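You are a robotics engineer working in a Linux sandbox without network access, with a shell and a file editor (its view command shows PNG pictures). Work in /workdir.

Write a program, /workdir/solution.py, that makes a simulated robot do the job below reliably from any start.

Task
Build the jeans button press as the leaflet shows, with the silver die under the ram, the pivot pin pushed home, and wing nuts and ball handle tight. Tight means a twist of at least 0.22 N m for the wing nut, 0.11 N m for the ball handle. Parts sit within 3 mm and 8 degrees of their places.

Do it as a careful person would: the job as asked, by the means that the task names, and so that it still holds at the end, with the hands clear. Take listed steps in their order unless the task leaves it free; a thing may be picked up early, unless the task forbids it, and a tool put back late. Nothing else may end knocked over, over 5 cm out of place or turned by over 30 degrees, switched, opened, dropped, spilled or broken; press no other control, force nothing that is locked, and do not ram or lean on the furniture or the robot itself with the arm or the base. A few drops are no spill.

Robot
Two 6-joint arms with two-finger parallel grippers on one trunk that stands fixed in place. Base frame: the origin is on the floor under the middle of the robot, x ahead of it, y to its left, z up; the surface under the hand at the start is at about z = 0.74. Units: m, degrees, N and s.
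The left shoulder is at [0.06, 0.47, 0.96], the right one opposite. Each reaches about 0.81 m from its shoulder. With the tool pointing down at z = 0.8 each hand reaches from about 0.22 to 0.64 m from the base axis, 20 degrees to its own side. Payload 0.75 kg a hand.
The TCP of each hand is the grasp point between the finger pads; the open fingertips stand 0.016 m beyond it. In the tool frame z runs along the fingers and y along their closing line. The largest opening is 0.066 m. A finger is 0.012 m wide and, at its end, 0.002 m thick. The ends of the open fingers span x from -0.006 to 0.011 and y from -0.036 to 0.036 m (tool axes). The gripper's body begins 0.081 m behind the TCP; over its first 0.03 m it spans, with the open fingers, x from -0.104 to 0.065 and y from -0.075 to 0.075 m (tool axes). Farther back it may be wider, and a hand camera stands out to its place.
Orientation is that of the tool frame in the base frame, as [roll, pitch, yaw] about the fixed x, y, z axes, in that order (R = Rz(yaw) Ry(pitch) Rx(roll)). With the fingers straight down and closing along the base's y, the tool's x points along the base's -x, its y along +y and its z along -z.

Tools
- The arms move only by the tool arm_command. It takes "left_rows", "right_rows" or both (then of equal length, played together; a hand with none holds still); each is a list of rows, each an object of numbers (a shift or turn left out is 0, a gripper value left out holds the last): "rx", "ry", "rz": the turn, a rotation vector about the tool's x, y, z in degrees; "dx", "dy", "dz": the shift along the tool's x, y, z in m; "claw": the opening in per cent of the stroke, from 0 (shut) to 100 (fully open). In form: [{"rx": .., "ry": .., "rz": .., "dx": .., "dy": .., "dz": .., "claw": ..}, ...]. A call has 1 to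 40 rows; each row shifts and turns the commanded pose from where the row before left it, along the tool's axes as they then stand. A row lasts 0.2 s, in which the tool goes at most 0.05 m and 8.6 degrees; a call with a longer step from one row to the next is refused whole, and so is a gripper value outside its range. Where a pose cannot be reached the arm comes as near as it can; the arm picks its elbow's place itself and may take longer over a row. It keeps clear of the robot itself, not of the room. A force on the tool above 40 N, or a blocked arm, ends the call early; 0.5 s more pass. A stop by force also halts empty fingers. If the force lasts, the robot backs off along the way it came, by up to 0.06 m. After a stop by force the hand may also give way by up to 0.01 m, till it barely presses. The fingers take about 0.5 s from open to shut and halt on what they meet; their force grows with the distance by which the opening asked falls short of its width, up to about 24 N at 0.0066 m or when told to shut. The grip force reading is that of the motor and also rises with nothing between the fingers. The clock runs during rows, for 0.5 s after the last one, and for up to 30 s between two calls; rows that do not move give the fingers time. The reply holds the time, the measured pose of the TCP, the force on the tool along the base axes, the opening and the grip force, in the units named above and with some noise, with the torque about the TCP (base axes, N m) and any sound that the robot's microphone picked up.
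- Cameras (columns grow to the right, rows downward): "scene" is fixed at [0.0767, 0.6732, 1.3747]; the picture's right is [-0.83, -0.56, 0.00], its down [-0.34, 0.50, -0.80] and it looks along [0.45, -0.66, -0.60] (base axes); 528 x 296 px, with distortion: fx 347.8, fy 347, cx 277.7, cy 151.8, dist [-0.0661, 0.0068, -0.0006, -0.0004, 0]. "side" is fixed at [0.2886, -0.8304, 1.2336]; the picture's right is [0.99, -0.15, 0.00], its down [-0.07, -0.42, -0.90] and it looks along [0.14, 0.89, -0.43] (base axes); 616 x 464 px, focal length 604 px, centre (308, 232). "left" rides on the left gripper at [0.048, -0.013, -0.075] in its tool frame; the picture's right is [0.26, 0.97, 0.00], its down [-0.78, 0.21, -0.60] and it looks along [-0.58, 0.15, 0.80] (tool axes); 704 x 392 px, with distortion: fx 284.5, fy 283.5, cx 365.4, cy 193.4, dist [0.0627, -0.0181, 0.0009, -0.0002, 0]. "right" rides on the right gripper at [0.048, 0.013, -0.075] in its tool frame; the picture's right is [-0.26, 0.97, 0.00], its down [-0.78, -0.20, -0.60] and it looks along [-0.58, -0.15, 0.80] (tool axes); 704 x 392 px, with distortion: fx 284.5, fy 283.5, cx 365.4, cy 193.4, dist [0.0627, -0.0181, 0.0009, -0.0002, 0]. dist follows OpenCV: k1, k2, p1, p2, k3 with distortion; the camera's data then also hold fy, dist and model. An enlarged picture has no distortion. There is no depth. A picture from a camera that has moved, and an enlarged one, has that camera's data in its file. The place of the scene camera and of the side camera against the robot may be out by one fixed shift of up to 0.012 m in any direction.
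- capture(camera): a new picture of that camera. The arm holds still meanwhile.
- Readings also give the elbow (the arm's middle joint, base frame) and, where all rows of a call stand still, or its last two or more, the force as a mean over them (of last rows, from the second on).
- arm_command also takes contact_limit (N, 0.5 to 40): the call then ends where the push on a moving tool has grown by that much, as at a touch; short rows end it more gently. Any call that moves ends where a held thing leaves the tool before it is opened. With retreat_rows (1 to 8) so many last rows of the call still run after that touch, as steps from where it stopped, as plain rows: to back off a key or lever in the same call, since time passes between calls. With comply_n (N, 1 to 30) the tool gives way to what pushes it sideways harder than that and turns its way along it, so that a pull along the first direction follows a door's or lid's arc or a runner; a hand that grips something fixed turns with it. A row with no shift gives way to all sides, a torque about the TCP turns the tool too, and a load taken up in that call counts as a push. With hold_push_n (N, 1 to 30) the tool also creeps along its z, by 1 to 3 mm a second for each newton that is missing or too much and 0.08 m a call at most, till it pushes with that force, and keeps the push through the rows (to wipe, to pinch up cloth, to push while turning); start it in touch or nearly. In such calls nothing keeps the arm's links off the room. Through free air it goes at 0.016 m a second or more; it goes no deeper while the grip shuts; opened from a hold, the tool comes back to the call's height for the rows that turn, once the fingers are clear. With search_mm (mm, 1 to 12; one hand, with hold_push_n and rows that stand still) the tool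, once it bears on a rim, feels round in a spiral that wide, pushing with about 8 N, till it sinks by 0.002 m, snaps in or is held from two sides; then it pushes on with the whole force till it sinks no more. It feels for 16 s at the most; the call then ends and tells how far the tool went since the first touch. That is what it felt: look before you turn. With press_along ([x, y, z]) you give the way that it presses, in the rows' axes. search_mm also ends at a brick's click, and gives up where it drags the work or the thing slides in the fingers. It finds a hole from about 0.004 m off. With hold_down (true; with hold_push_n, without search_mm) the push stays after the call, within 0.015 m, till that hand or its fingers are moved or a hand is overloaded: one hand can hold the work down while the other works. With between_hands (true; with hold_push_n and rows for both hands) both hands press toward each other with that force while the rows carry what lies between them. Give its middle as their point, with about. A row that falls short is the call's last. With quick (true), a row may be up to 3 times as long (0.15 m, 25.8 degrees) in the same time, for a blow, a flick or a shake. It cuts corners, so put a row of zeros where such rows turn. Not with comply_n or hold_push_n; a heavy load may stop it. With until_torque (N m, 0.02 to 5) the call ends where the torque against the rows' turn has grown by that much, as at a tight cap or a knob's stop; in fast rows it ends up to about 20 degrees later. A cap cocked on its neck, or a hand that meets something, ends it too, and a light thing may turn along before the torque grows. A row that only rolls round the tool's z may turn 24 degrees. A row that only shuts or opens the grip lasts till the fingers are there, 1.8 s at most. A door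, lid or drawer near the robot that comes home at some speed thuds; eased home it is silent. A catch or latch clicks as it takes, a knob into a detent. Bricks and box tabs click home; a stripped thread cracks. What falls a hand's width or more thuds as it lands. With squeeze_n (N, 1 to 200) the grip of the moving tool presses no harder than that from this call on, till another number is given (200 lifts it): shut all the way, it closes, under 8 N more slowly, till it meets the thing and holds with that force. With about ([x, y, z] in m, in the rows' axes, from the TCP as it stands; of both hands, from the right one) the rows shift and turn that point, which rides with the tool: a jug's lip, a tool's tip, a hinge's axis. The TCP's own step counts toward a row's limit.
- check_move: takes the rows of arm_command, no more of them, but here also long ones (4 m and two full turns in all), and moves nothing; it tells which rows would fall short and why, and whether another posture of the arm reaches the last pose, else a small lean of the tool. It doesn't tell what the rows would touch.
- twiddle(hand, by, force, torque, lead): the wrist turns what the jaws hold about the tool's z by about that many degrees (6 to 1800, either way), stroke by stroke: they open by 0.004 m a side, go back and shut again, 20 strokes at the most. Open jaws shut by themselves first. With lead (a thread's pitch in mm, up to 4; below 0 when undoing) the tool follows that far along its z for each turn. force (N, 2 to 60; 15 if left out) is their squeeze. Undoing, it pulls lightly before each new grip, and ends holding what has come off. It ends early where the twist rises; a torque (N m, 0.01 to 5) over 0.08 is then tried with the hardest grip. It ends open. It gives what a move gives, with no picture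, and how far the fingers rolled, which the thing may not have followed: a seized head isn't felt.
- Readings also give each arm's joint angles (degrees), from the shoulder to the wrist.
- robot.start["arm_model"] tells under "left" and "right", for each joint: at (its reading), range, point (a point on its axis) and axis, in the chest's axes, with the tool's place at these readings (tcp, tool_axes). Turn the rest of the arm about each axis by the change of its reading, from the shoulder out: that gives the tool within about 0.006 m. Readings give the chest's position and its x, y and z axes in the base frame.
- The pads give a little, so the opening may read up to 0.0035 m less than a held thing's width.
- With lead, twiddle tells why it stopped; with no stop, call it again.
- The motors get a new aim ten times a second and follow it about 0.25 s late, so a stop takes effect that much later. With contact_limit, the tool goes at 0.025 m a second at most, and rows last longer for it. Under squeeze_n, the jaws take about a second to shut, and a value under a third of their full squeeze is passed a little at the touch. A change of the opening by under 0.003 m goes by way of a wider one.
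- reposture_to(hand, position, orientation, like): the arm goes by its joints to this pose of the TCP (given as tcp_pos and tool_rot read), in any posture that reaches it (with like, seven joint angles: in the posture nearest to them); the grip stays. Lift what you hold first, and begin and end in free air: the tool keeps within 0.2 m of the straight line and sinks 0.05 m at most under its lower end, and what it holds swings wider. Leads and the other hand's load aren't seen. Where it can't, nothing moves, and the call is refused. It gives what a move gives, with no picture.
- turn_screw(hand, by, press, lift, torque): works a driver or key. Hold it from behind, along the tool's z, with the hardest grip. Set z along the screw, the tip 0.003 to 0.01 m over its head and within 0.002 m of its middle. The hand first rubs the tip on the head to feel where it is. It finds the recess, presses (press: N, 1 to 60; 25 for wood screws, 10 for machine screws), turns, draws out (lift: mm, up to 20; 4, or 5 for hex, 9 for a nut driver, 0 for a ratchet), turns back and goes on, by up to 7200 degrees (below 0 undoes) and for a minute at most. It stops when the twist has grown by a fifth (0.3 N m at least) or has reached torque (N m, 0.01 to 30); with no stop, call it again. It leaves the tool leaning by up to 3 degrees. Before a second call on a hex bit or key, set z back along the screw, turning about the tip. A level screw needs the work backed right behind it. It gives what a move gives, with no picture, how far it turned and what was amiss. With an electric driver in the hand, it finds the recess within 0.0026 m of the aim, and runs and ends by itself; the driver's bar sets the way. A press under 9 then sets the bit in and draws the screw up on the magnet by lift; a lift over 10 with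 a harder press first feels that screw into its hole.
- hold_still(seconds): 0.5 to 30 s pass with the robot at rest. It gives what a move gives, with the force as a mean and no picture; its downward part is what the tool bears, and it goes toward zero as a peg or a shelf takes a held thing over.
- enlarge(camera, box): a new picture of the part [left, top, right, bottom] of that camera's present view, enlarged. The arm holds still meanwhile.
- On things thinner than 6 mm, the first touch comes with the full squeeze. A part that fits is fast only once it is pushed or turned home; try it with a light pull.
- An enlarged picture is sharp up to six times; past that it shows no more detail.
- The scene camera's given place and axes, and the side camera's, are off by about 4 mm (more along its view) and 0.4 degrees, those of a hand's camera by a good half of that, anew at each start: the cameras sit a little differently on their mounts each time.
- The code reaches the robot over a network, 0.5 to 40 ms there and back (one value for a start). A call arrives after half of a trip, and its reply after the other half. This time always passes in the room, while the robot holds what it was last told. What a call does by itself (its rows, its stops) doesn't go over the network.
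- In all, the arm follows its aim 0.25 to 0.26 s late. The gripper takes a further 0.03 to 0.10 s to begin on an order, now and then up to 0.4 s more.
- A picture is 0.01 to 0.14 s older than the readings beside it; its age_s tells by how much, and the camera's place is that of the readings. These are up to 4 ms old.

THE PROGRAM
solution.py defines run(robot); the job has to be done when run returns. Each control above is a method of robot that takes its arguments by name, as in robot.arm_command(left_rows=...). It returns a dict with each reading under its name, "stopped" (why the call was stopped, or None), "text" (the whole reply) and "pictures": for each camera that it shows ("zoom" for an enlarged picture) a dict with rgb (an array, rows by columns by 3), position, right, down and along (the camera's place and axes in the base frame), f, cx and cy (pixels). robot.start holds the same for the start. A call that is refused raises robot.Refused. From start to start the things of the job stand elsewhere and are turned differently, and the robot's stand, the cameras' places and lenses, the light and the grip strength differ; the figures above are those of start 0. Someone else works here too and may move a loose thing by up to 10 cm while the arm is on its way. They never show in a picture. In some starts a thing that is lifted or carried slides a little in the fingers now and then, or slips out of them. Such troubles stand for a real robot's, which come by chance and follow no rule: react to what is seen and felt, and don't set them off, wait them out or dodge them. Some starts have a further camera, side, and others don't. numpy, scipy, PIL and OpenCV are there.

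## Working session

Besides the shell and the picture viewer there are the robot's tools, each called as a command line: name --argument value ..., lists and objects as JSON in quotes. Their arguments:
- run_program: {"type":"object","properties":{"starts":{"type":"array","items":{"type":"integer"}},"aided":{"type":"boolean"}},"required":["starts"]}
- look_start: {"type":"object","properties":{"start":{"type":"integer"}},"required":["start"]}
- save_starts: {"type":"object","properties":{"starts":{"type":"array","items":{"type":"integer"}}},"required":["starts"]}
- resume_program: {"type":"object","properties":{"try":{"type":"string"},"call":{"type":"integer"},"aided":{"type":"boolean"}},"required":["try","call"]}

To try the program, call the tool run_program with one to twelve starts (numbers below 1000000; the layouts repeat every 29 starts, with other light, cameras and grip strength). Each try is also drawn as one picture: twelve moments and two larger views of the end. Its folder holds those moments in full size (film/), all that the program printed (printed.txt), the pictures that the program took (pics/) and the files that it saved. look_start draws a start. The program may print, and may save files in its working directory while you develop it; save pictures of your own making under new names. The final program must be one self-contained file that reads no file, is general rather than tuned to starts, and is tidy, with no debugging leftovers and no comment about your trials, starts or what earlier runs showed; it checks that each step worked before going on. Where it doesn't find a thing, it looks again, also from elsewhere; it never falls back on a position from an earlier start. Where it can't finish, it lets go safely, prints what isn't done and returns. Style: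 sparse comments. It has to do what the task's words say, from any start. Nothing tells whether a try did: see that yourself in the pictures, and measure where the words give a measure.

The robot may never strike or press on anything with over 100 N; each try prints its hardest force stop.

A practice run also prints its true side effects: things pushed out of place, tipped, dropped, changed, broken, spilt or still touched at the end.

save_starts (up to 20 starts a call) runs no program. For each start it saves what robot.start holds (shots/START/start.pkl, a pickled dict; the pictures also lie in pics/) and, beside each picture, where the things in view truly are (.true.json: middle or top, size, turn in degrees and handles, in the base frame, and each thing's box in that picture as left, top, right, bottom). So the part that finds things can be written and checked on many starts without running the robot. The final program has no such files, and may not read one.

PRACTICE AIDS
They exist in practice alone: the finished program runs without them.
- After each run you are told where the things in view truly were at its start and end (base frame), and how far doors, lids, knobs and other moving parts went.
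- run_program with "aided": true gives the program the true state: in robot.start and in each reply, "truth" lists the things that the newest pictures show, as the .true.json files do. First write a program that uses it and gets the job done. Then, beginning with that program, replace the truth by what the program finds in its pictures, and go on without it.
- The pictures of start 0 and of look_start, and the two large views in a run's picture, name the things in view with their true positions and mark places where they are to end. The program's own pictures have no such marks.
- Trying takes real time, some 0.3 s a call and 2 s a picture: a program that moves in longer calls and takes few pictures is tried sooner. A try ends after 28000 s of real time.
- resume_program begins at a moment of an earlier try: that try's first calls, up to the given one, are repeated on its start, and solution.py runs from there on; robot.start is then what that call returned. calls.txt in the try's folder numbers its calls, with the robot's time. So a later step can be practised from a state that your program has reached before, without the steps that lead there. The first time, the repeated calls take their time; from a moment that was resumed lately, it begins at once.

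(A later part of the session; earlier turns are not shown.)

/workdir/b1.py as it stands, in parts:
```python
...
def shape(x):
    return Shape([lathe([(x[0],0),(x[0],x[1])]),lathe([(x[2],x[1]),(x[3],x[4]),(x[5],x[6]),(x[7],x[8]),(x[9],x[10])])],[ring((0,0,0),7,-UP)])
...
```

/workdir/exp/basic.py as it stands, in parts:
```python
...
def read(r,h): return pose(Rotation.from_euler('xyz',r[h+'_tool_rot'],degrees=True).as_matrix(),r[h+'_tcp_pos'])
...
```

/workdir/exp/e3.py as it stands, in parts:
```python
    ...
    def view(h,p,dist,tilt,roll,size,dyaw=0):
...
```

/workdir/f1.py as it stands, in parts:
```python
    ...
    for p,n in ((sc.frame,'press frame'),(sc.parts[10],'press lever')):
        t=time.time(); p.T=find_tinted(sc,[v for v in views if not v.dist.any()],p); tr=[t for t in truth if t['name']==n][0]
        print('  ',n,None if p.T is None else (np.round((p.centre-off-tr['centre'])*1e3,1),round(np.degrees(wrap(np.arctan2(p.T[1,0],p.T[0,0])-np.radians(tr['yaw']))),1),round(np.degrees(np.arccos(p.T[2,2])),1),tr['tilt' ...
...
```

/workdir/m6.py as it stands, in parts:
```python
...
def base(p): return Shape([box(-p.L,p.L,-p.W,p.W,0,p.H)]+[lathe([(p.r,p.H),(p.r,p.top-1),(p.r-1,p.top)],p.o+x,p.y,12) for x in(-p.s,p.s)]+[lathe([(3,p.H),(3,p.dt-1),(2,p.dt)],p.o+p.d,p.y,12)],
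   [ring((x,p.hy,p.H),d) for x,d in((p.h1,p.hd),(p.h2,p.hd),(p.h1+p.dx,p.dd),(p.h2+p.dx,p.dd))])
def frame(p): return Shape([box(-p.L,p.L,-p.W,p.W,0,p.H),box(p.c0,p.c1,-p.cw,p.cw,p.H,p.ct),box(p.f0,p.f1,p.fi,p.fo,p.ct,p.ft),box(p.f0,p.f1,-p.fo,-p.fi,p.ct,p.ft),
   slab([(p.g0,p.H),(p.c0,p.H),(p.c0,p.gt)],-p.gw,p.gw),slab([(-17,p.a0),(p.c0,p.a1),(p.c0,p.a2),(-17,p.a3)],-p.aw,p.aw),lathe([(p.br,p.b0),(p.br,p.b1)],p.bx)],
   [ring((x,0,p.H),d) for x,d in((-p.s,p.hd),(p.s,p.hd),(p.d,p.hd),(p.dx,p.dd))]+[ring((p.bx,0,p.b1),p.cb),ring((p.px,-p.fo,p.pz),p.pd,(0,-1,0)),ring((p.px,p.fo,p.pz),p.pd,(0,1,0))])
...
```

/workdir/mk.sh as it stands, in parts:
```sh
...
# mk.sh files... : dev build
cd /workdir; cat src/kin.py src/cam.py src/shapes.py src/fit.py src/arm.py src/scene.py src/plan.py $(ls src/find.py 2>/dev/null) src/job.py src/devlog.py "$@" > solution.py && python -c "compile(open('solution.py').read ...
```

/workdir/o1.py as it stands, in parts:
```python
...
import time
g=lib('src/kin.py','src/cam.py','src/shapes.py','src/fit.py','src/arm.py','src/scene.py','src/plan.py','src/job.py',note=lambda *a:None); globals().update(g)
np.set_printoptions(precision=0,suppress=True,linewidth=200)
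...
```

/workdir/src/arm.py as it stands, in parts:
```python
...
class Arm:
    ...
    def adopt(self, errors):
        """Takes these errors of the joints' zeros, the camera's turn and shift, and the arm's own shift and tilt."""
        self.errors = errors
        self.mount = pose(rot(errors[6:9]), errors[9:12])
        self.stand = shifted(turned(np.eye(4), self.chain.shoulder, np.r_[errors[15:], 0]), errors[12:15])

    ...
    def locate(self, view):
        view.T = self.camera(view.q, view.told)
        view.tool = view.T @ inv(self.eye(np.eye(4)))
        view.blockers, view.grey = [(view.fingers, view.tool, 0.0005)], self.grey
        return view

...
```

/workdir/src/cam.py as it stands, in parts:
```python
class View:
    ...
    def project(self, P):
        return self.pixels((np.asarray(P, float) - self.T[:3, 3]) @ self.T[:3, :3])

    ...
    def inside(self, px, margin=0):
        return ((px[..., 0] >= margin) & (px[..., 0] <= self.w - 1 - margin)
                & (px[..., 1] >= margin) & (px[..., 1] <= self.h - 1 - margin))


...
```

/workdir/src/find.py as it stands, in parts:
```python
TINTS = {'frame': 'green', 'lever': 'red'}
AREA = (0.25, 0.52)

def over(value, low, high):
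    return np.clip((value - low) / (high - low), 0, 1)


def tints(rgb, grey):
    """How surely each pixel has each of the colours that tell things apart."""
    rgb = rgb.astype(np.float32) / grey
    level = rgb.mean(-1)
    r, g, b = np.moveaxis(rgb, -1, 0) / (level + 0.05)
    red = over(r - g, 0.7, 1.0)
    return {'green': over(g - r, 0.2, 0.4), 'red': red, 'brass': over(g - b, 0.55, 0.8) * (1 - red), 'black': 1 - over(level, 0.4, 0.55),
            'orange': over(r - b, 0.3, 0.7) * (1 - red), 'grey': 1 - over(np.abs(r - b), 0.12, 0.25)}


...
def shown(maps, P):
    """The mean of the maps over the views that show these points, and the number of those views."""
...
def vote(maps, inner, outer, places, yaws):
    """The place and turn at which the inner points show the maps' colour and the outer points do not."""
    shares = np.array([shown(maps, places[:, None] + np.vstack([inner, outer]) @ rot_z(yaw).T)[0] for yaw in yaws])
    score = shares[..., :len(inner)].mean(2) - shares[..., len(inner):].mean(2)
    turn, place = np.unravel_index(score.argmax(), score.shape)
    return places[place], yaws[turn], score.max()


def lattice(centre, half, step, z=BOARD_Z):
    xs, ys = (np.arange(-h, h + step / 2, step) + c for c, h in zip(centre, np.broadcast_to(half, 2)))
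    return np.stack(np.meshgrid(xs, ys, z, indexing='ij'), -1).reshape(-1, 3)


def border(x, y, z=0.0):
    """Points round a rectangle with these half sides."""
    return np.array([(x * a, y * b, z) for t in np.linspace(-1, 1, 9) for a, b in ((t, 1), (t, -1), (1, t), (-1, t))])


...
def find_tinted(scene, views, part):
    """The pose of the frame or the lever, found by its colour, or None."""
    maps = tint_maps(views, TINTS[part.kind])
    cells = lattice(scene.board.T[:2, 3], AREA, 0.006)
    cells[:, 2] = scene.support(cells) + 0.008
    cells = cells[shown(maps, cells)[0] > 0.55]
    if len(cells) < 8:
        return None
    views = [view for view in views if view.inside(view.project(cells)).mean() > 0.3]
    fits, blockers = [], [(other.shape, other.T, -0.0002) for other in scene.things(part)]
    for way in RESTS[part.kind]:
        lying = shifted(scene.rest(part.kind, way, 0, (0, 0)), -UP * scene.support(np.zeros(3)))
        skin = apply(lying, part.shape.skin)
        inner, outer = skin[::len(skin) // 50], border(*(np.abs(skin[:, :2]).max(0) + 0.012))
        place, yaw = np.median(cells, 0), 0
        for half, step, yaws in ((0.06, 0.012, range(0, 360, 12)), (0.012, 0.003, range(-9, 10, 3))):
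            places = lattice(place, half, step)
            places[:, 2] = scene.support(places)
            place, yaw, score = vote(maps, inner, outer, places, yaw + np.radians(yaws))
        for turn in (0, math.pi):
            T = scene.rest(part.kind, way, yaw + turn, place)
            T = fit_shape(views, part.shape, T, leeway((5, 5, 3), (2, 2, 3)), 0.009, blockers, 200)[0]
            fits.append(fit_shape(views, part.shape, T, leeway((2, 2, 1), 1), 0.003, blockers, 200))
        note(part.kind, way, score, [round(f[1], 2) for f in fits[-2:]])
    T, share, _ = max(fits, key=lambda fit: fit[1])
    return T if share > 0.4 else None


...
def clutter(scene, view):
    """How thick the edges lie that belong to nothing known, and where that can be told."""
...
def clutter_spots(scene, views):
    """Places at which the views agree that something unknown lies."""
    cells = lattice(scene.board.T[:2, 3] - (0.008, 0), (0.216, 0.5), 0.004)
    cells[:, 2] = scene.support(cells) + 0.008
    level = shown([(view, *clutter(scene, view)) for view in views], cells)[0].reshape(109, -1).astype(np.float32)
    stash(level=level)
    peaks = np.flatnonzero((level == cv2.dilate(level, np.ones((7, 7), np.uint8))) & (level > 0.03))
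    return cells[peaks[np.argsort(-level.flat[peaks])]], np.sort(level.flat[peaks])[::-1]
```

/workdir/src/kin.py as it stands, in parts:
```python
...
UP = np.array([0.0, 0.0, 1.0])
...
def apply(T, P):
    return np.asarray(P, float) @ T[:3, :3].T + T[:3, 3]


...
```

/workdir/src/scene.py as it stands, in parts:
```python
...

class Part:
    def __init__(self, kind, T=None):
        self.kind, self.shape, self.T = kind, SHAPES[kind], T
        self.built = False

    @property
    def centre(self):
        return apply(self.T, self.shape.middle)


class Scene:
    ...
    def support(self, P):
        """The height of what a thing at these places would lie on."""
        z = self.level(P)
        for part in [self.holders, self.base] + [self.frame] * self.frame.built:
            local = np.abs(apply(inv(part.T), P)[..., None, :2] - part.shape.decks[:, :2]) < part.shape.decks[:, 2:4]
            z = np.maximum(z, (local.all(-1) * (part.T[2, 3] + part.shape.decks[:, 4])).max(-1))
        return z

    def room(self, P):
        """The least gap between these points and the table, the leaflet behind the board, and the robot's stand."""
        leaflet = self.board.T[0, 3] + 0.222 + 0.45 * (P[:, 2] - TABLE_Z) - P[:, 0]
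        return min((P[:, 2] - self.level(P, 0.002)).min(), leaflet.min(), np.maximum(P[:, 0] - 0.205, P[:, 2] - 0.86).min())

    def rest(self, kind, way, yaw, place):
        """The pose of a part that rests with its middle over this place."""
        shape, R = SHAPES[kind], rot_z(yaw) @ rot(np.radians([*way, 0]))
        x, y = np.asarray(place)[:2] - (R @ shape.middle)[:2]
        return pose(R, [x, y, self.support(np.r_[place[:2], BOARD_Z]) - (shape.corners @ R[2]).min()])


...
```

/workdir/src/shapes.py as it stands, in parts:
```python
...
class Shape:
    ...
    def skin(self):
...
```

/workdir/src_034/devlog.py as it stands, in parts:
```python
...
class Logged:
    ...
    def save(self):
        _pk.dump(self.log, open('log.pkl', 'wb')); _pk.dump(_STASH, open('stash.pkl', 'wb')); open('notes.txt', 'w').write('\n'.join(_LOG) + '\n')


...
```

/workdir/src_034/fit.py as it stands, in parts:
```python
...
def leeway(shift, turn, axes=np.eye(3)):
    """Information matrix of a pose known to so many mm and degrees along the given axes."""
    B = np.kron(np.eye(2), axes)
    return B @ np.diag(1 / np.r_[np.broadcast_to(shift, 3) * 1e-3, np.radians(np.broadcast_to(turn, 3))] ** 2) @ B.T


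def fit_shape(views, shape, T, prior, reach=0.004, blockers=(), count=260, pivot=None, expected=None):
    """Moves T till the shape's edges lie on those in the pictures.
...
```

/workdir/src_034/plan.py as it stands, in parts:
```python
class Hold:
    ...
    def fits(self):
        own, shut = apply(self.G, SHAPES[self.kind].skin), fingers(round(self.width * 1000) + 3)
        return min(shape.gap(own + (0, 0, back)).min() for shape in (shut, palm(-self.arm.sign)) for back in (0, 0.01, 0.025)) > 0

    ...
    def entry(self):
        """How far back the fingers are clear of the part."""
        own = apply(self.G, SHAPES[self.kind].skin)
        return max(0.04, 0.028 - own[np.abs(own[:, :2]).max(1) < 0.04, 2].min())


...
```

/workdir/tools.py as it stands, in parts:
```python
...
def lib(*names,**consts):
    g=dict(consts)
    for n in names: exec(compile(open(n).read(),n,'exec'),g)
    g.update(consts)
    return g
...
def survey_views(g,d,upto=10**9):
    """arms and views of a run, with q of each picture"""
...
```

```bash
cd /workdir && cat >> tools.py <<'E'

def load35(g,s):
    c=pickle.load(open(f'tmp/cal35_{s}.pkl','rb'))
    arms,views,truth,start=survey_views(g,f'runs/035_start{s}')
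    for k,a in arms.items():
        e,a.lens,a.bias,a.grey=c['arms'][k]; a.adopt(e)
    for v in views: v.arm.locate(v)
    sc=g['Scene'](); sc.board.T,sc.base.T,sc.frame.T,sc.parts[10].T=c['parts']; sc.holders.T=sc.board.T
    seen=[]
    for t in truth:
        t=dict(t); t['centre']=np.array(t['centre'])+c['off']
        if not any(u['name']==t['name'] and np.linalg.norm(u['centre']-t['centre'])<.01 for u in seen): seen.append(t)
    return arms,views,seen,sc
E
cat > f3.py <<'E'
from tools import *
np.set_printoptions(precision=1,suppress=True,legacy='1.25')
def note(*a): print('  ',*a)
g=lib(*[f'src/{n}.py' for n in 'kin cam shapes fit arm scene plan find'.split()],note=note); globals().update(g)
ims=[]
for s in (14,17):
    arms,views,truth,sc=load35(g,s)
    c=[t for t in truth if t['name']=='press frame'][0]['centre']
    vs=[v for v in views if not v.dist.any() and v.inside(v.project(c*(1,1,0)+(0,0,.76)),-40)]
    print(len(vs))
    for v in vs[:3]:
        m=tints(v.rgb,v.grey)['green']; ims.append(np.hstack([v.rgb,np.dstack([m*255]*3).astype(np.uint8)])[:388])
Image.fromarray(np.vstack(ims)).resize((1056,int(388*.75*len(ims)))).save('tmp/m.png')
E
python f3.py
```

```text
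6
7
```

View /workdir/tmp/m.png

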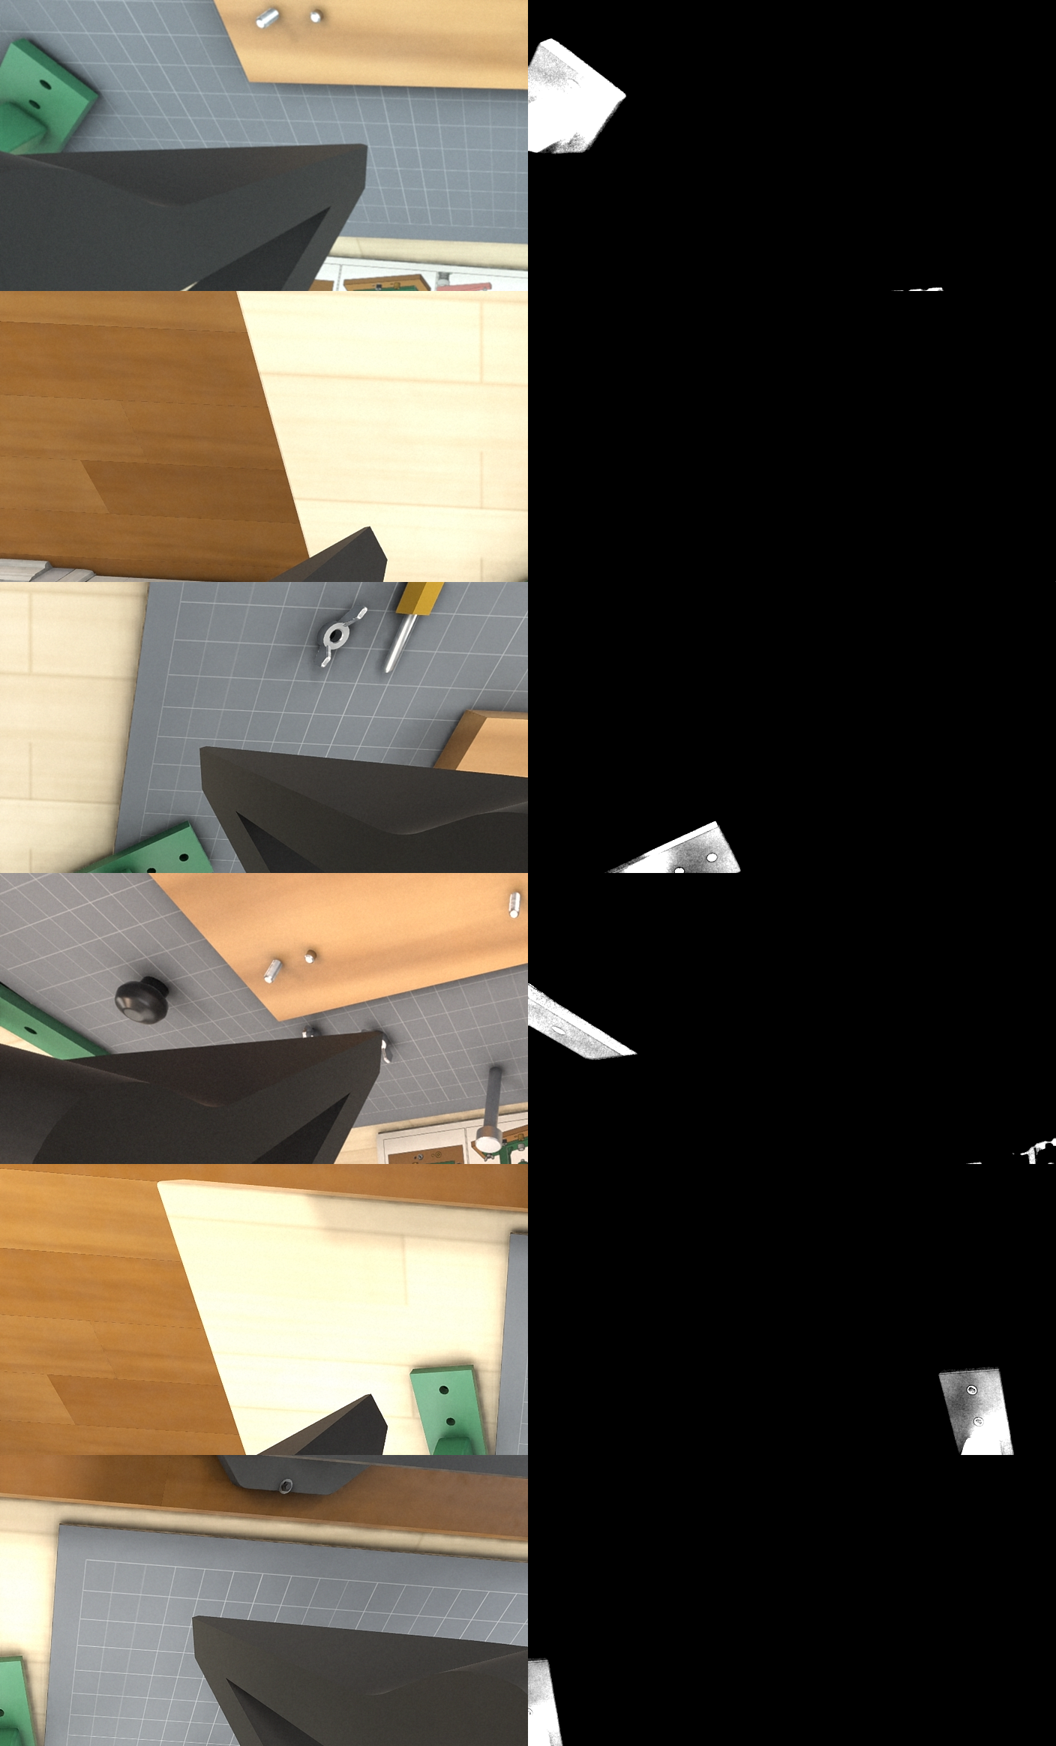

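```bash
cd /workdir && python - <<'E'
s=open('src/find.py').read()
s=s.replace("over(g - r, 0.2, 0.4)","over(np.minimum(g - r, 2 * (g - b)), 0.08, 0.2)")
s=s.replace('''        place, yaw = np.median(cells, 0), 0
        for half, step, yaws in ((0.06, 0.012, range(0, 360, 12)), (0.012, 0.003, range(-9, 10, 3))):
            places = lattice(place, half, step)
            places[:, 2] = scene.support(places)
            place, yaw, score = vote(maps, inner, outer, places, yaw + np.radians(yaws))
        for turn in (0, math.pi):
            T = scene.rest(part.kind, way, yaw + turn, place)
            T = fit_shape(views, part.shape, T, leeway((5, 5, 3), (2, 2, 3)), 0.009, blockers, 200)[0]
            fits.append(fit_shape(views, part.shape, T, leeway((2, 2, 1), 1), 0.003, blockers, 200))
        note(part.kind, way, score, [round(f[1], 2) for f in fits[-2:]])
    T, share, _ = max(fits, key=lambda fit: fit[1])
    return T if share > 0.4 else None
''','''        middle, heading, _ = vote(maps, inner, outer, scene.lattice(np.median(cells, 0), 0.06, 0.012), np.radians(range(0, 360, 12)))
        for turn in (0, math.pi):
            place, yaw, _ = vote(maps, inner, outer, scene.lattice(middle, 0.012, 0.003), heading + turn + np.radians(range(-9, 10, 3)))
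            T = scene.rest(part.kind, way, yaw, place)
            for shift, reach in ((5, 0.01), (3, 0.005), (1.5, 0.002)):
                T, share, _ = fit_shape(views, part.shape, T, leeway((shift, shift, 0.6 * shift), 0.5 * shift), reach, blockers, 200)
            fits.append((share * shown(maps, apply(T, part.shape.skin[::9]))[0].mean() ** 2, share, T))
        note(part.kind, way, [np.round(f[:2], 2) * 100 for f in fits[-2:]])
        if max(fit[0] for fit in fits) > 0.5:
            break
    _, share, T = max(fits, key=lambda fit: fit[0])
    return T if share > 0.4 else None
''')
s=s.replace('''    cells = lattice(scene.board.T[:2, 3], AREA, 0.006)
    cells[:, 2] = scene.support(cells) + 0.008
    cells = cells[shown(maps, cells)[0] > 0.55]
''','''    cells = scene.lattice(scene.board.T[:2, 3], AREA, 0.006) + UP * 0.008
    cells = cells[shown(maps, cells)[0] > 0.65]
''')
s=s.replace('''    views = [view for view in views if view.inside(view.project(cells)).mean() > 0.3]
''','''    maps = [entry for entry in maps if entry[0].inside(entry[0].project(cells), -60).any()]
    views = [entry[0] for entry in maps]
''')
s=s.replace("AREA = (0.25, 0.52)","AREA = (0.22, 0.52)")
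a,b=s.index('def lattice'),s.index('def border')
lat=s[a:b]; s=s[:a]+s[b:]
s=s.replace('''    cells = lattice(scene.board.T[:2, 3] - (0.008, 0), (0.216, 0.5), 0.004)
    cells[:, 2] = scene.support(cells) + 0.008
    level = shown([(view, *clutter(scene, view)) for view in views], cells)[0].reshape(109, -1).astype(np.float32)
''','''    cells = scene.lattice(scene.board.T[:2, 3], AREA, 0.004) + UP * 0.008
    level = shown([(view, *clutter(scene, view)) for view in views], cells)[0].reshape(len(np.unique(cells[:, 0])), -1).astype(np.float32)
''')
open('src/find.py','w').write(s)
s=open('src/scene.py').read()
s=s.replace("class Part:",lat+"class Part:")
s=s.replace('''    def room(self, P):''','''    def lattice(self, centre, half, step):
        places = lattice(centre, half, step)
        places[:, 2] = self.support(places)
        return places

    def room(self, P):''')
open('src/scene.py','w').write(s)
s=open('f1.py').read()
s=s.replace("p.T=find_tinted(sc,[v for v in views if not v.dist.any()],p)","p.T=find_tinted(sc,views,p)")
open('f1.py','w').write(s)
E
(python f1.py 5 6 7 8 9 10 > tmp/a.txt 2>&1 &  python f1.py 11 13 14 15 17 18 > tmp/b.txt 2>&1; wait); cat tmp/a.txt tmp/b.txt | grep -v "base\|tie"
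cat > f3.py <<'E'
from tools import *
import time
np.set_printoptions(precision=1,suppress=True,legacy='1.25')
def note(*a): print('  ',*a)
ST={}
g=lib(*[f'src/{n}.py' for n in 'kin cam shapes fit arm scene plan find'.split()],note=note,stash=lambda **k:ST.update(k)); globals().update(g)
ims=[]
for s in map(int,sys.argv[1:]):
    arms,views,truth,sc=load35(g,s); t=time.time()
    spots,lv=clutter_spots(sc,[v for v in views if not v.dist.any()])
    im=cv2.resize(cv2.applyColorMap(np.clip(ST['level']*600,0,255).astype(np.uint8),cv2.COLORMAP_INFERNO),None,fx=2.6,fy=2.6)
    out=[]
    for t_ in truth:
        if t_['name'] in ('press frame','press base','press lever') or 'board' in t_['name'] or 'leaflet' in t_['name'] or 'jeans' in t_['name']: continue
        d=(t_['centre']-sc.board.T[:3,3])[:2]+AREA; cv2.circle(im,(int(d[1]*650),int(d[0]*650)),12,(0,255,0),1)
        k=np.linalg.norm((spots-t_['centre'])[:,:2],axis=1); out.append((t_['name'][:9],int(k.argmin()),round(k.min()*1e3),round(float(lv[k.argmin()]),2)))
    print(s,len(spots),round(time.time()-t,1),out); ims.append(im)
cv2.imwrite('tmp/m.png',np.vstack([np.hstack(ims[k:k+2]) for k in range(0,len(ims),2)]))
E
python f3.py 5 7 9 13 14 17
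```

```text
   frame (0, 0) [array([56., 71.]), array([36., 54.])]
   press frame (array([-0.5, -0.2, -0. ]), -0.3, 0.2, 0) 3.3
   lever (0, 0) [array([32., 80.]), array([20., 57.])]
   lever (90, 0) [array([ 9., 35.]), array([12., 37.])]
   lever (-90, 0) [array([ 8., 34.]), array([10., 37.])]
   press lever (array([-0.4,  0.5,  0.2]), 0.0, 0.6, 0) 5.7
   frame (0, 0) [array([58., 68.]), array([29., 48.])]
   press frame (array([-0.2,  0.2,  0.1]), -0.1, 0.3, 0) 2.6
   lever (0, 0) [array([34., 72.]), array([24., 60.])]
   lever (90, 0) [array([10., 40.]), array([10., 34.])]
   lever (-90, 0) [array([12., 38.]), array([ 8., 33.])]
   press lever (array([ 0.2,  0. , -0.6]), 0.0, 1.0, 0) 5.9
   frame (0, 0) [array([57., 69.]), array([37., 50.])]
   press frame (array([-0.9,  0.9,  0.1]), -0.4, 0.1, 0) 2.5
   lever (0, 0) [array([27., 76.]), array([19., 54.])]
   lever (90, 0) [array([ 8., 32.]), array([10., 38.])]
   lever (-90, 0) [array([ 9., 34.]), array([ 9., 40.])]
   press lever (array([-0.4,  0.4, -0. ]), -0.3, 0.5, 0) 5.8
   frame (0, 0) [array([59., 75.]), array([31., 51.])]
   press frame (array([-0. , -0.5, -0.3]), 0.1, 3.2, 3) 2.5
   lever (0, 0) [array([15., 76.]), array([11., 57.])]
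   lever (90, 0) [array([ 6., 37.]), array([ 5., 33.])]
   lever (-90, 0) [array([ 4., 34.]), array([ 6., 42.])]
   press lever (array([-0.2,  0.1, -0.3]), -0.1, 0.3, 0) 6.4
   frame (0, 0) [array([66., 78.]), array([38., 58.])]
   press frame (array([-0.2,  0.5, -0.2]), 0.2, 0.3, 0) 1.8
   lever (0, 0) [array([17., 60.]), array([28., 87.])]
   lever (90, 0) [array([ 9., 45.]), array([ 8., 37.])]
   lever (-90, 0) [array([ 8., 38.]), array([10., 46.])]
   press lever (array([0.1, 0. , 0. ]), 0.5, 0.5, 0) 4.8
   frame (0, 0) [array([60., 73.]), array([31., 54.])]
   press frame (array([-0.8, -0.3,  0. ]), -0.1, 0.2, 0) 2.7
   lever (0, 0) [array([25., 66.]), array([36., 80.])]
   lever (90, 0) [array([11., 37.]), array([12., 40.])]
   lever (-90, 0) [array([13., 43.]), array([12., 45.])]
   press lever (array([ 0.2, -0.1, -1. ]), -0.1, 1.1, 0) 5.4
   frame (0, 0) [array([53., 70.]), array([37., 60.])]
   press frame (array([-0.2,  0.2, -0.3]), -0.3, 0.3, 0) 3.0
   lever (0, 0) [array([20., 56.]), array([33., 78.])]
   lever (90, 0) [array([ 9., 36.]), array([ 9., 32.])]
   lever (-90, 0) [array([13., 42.]), array([10., 33.])]
   press lever (array([ 0.1, -0.4, -0.1]), -0.4, 0.8, 0) 5.7
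   frame (0, 0) [array([52., 66.]), array([27., 44.])]
   press frame (array([-0.2, -0.4, -0.4]), 0.2, 0.3, 0) 2.8
   lever (0, 0) [array([13., 54.]), array([24., 74.])]
   lever (90, 0) [array([ 7., 32.]), array([ 6., 35.])]
   lever (-90, 0) [array([10., 41.]), array([ 7., 30.])]
   press lever (array([-0.1,  0.3, -0.3]), -0.0, 0.8, 0) 6.1
   frame (0, 0) [array([53., 74.]), array([25., 52.])]
   press frame (array([-0.8,  0.6,  0.6]), -0.3, 2.9, 3) 1.8
   lever (0, 0) [array([19., 73.]), array([16., 61.])]
   lever (90, 0) [array([ 8., 39.]), array([ 6., 38.])]
   lever (-90, 0) [array([ 7., 34.]), array([ 6., 44.])]
   press lever (array([0.1, 0.3, 0.3]), -0.2, 0.5, 0) 4.9
   frame (0, 0) [array([56., 67.]), array([22., 38.])]
   press frame (array([-0.5,  0.2,  0.3]), 0.1, 2.1, 2) 1.8
   lever (0, 0) [array([19., 57.]), array([22., 76.])]
   lever (90, 0) [array([ 6., 32.]), array([ 9., 40.])]
   lever (-90, 0) [array([ 8., 33.]), array([ 9., 36.])]
   press lever (array([-0.3,  0.1, -0.1]), 0.2, 0.5, 0) 4.3
   frame (0, 0) [array([54., 69.]), array([38., 63.])]
   press frame (array([-0.5,  3.6, -0.1]), -0.5, 2.8, 5) 2.7
   lever (0, 0) [array([11., 59.]), array([23., 82.])]
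   lever (90, 0) [array([ 5., 33.]), array([ 6., 36.])]
   lever (-90, 0) [array([ 9., 44.]), array([ 6., 33.])]
   press lever (array([-0.2,  0.3, -0.3]), -0.0, 0.7, 0) 7.4
   frame (0, 0) [array([52., 69.]), array([27., 46.])]
   press frame (array([-0.4,  0.6,  0.1]), -0.3, 2.3, 2) 2.0
   lever (0, 0) [array([27., 75.]), array([13., 43.])]
   lever (90, 0) [array([10., 35.]), array([13., 38.])]
   lever (-90, 0) [array([ 9., 35.]), array([ 8., 38.])]
   press lever (array([0.2, 0.3, 0.2]), -0.4, 0.1, 0) 5.3
5 84 1.0 [('washer', 46, 8, 0.17), ('washer', 47, 8, 0.17), ('button di', 7, 6, 0.44), ('rivet die', 0, 10, 0.65), ('eyelet di', 10, 8, 0.41), ('return sp', 1, 6, 0.65), ('press ram', 57, 12, 0.1), ('pivot pin', 4, 12, 0.54), ('wing nut', 2, 1, 0.61), ('wing nut', 3, 2, 0.59), ('ball hand', 14, 11, 0.38)]
7 82 0.9 [('washer', 38, 8, 0.19), ('button di', 6, 10, 0.4), ('rivet die', 7, 7, 0.38), ('eyelet di', 11, 9, 0.29), ('return sp', 4, 3, 0.54), ('press ram', 40, 11, 0.17), ('pivot pin', 3, 2, 0.55), ('wing nut', 1, 2, 0.61), ('wing nut', 0, 0, 0.64), ('ball hand', 2, 10, 0.61), ('washer', 39, 8, 0.18)]
9 68 1.2 [('washer', 35, 8, 0.18), ('washer', 42, 8, 0.15), ('button di', 6, 2, 0.42), ('rivet die', 8, 5, 0.33), ('eyelet di', 4, 8, 0.51), ('return sp', 0, 3, 0.63), ('press ram', 48, 10, 0.1), ('pivot pin', 3, 2, 0.56), ('wing nut', 1, 3, 0.62), ('wing nut', 2, 3, 0.61), ('ball hand', 7, 10, 0.33)]
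13 83 1.5 [('washer', 48, 8, 0.16), ('washer', 46, 8, 0.16), ('button di', 10, 6, 0.4), ('rivet die', 9, 6, 0.42), ('eyelet di', 7, 5, 0.45), ('return sp', 1, 5, 0.66), ('press ram', 3, 12, 0.53), ('pivot pin', 4, 5, 0.53), ('wing nut', 2, 2, 0.64), ('wing nut', 0, 2, 0.67), ('ball hand', 12, 12, 0.31)]
14 95 1.0 [('washer', 37, 7, 0.21), ('washer', 41, 8, 0.19), ('button di', 8, 5, 0.35), ('rivet die', 4, 10, 0.46), ('eyelet di', 7, 8, 0.41), ('return sp', 3, 6, 0.54), ('press ram', 23, 6, 0.24), ('pivot pin', 2, 12, 0.57), ('wing nut', 1, 4, 0.59), ('wing nut', 0, 3, 0.69), ('ball hand', 5, 10, 0.43)]
17 89 1.0 [('washer', 46, 8, 0.18), ('washer', 49, 12, 0.17), ('button di', 13, 8, 0.42), ('rivet die', 0, 5, 0.72), ('eyelet di', 16, 8, 0.4), ('return sp', 4, 4, 0.55), ('press ram', 39, 9, 0.25), ('pivot pin', 3, 2, 0.57), ('wing nut', 1, 4, 0.62), ('wing nut', 2, 4, 0.61), ('ball hand', 14, 7, 0.41)]
```

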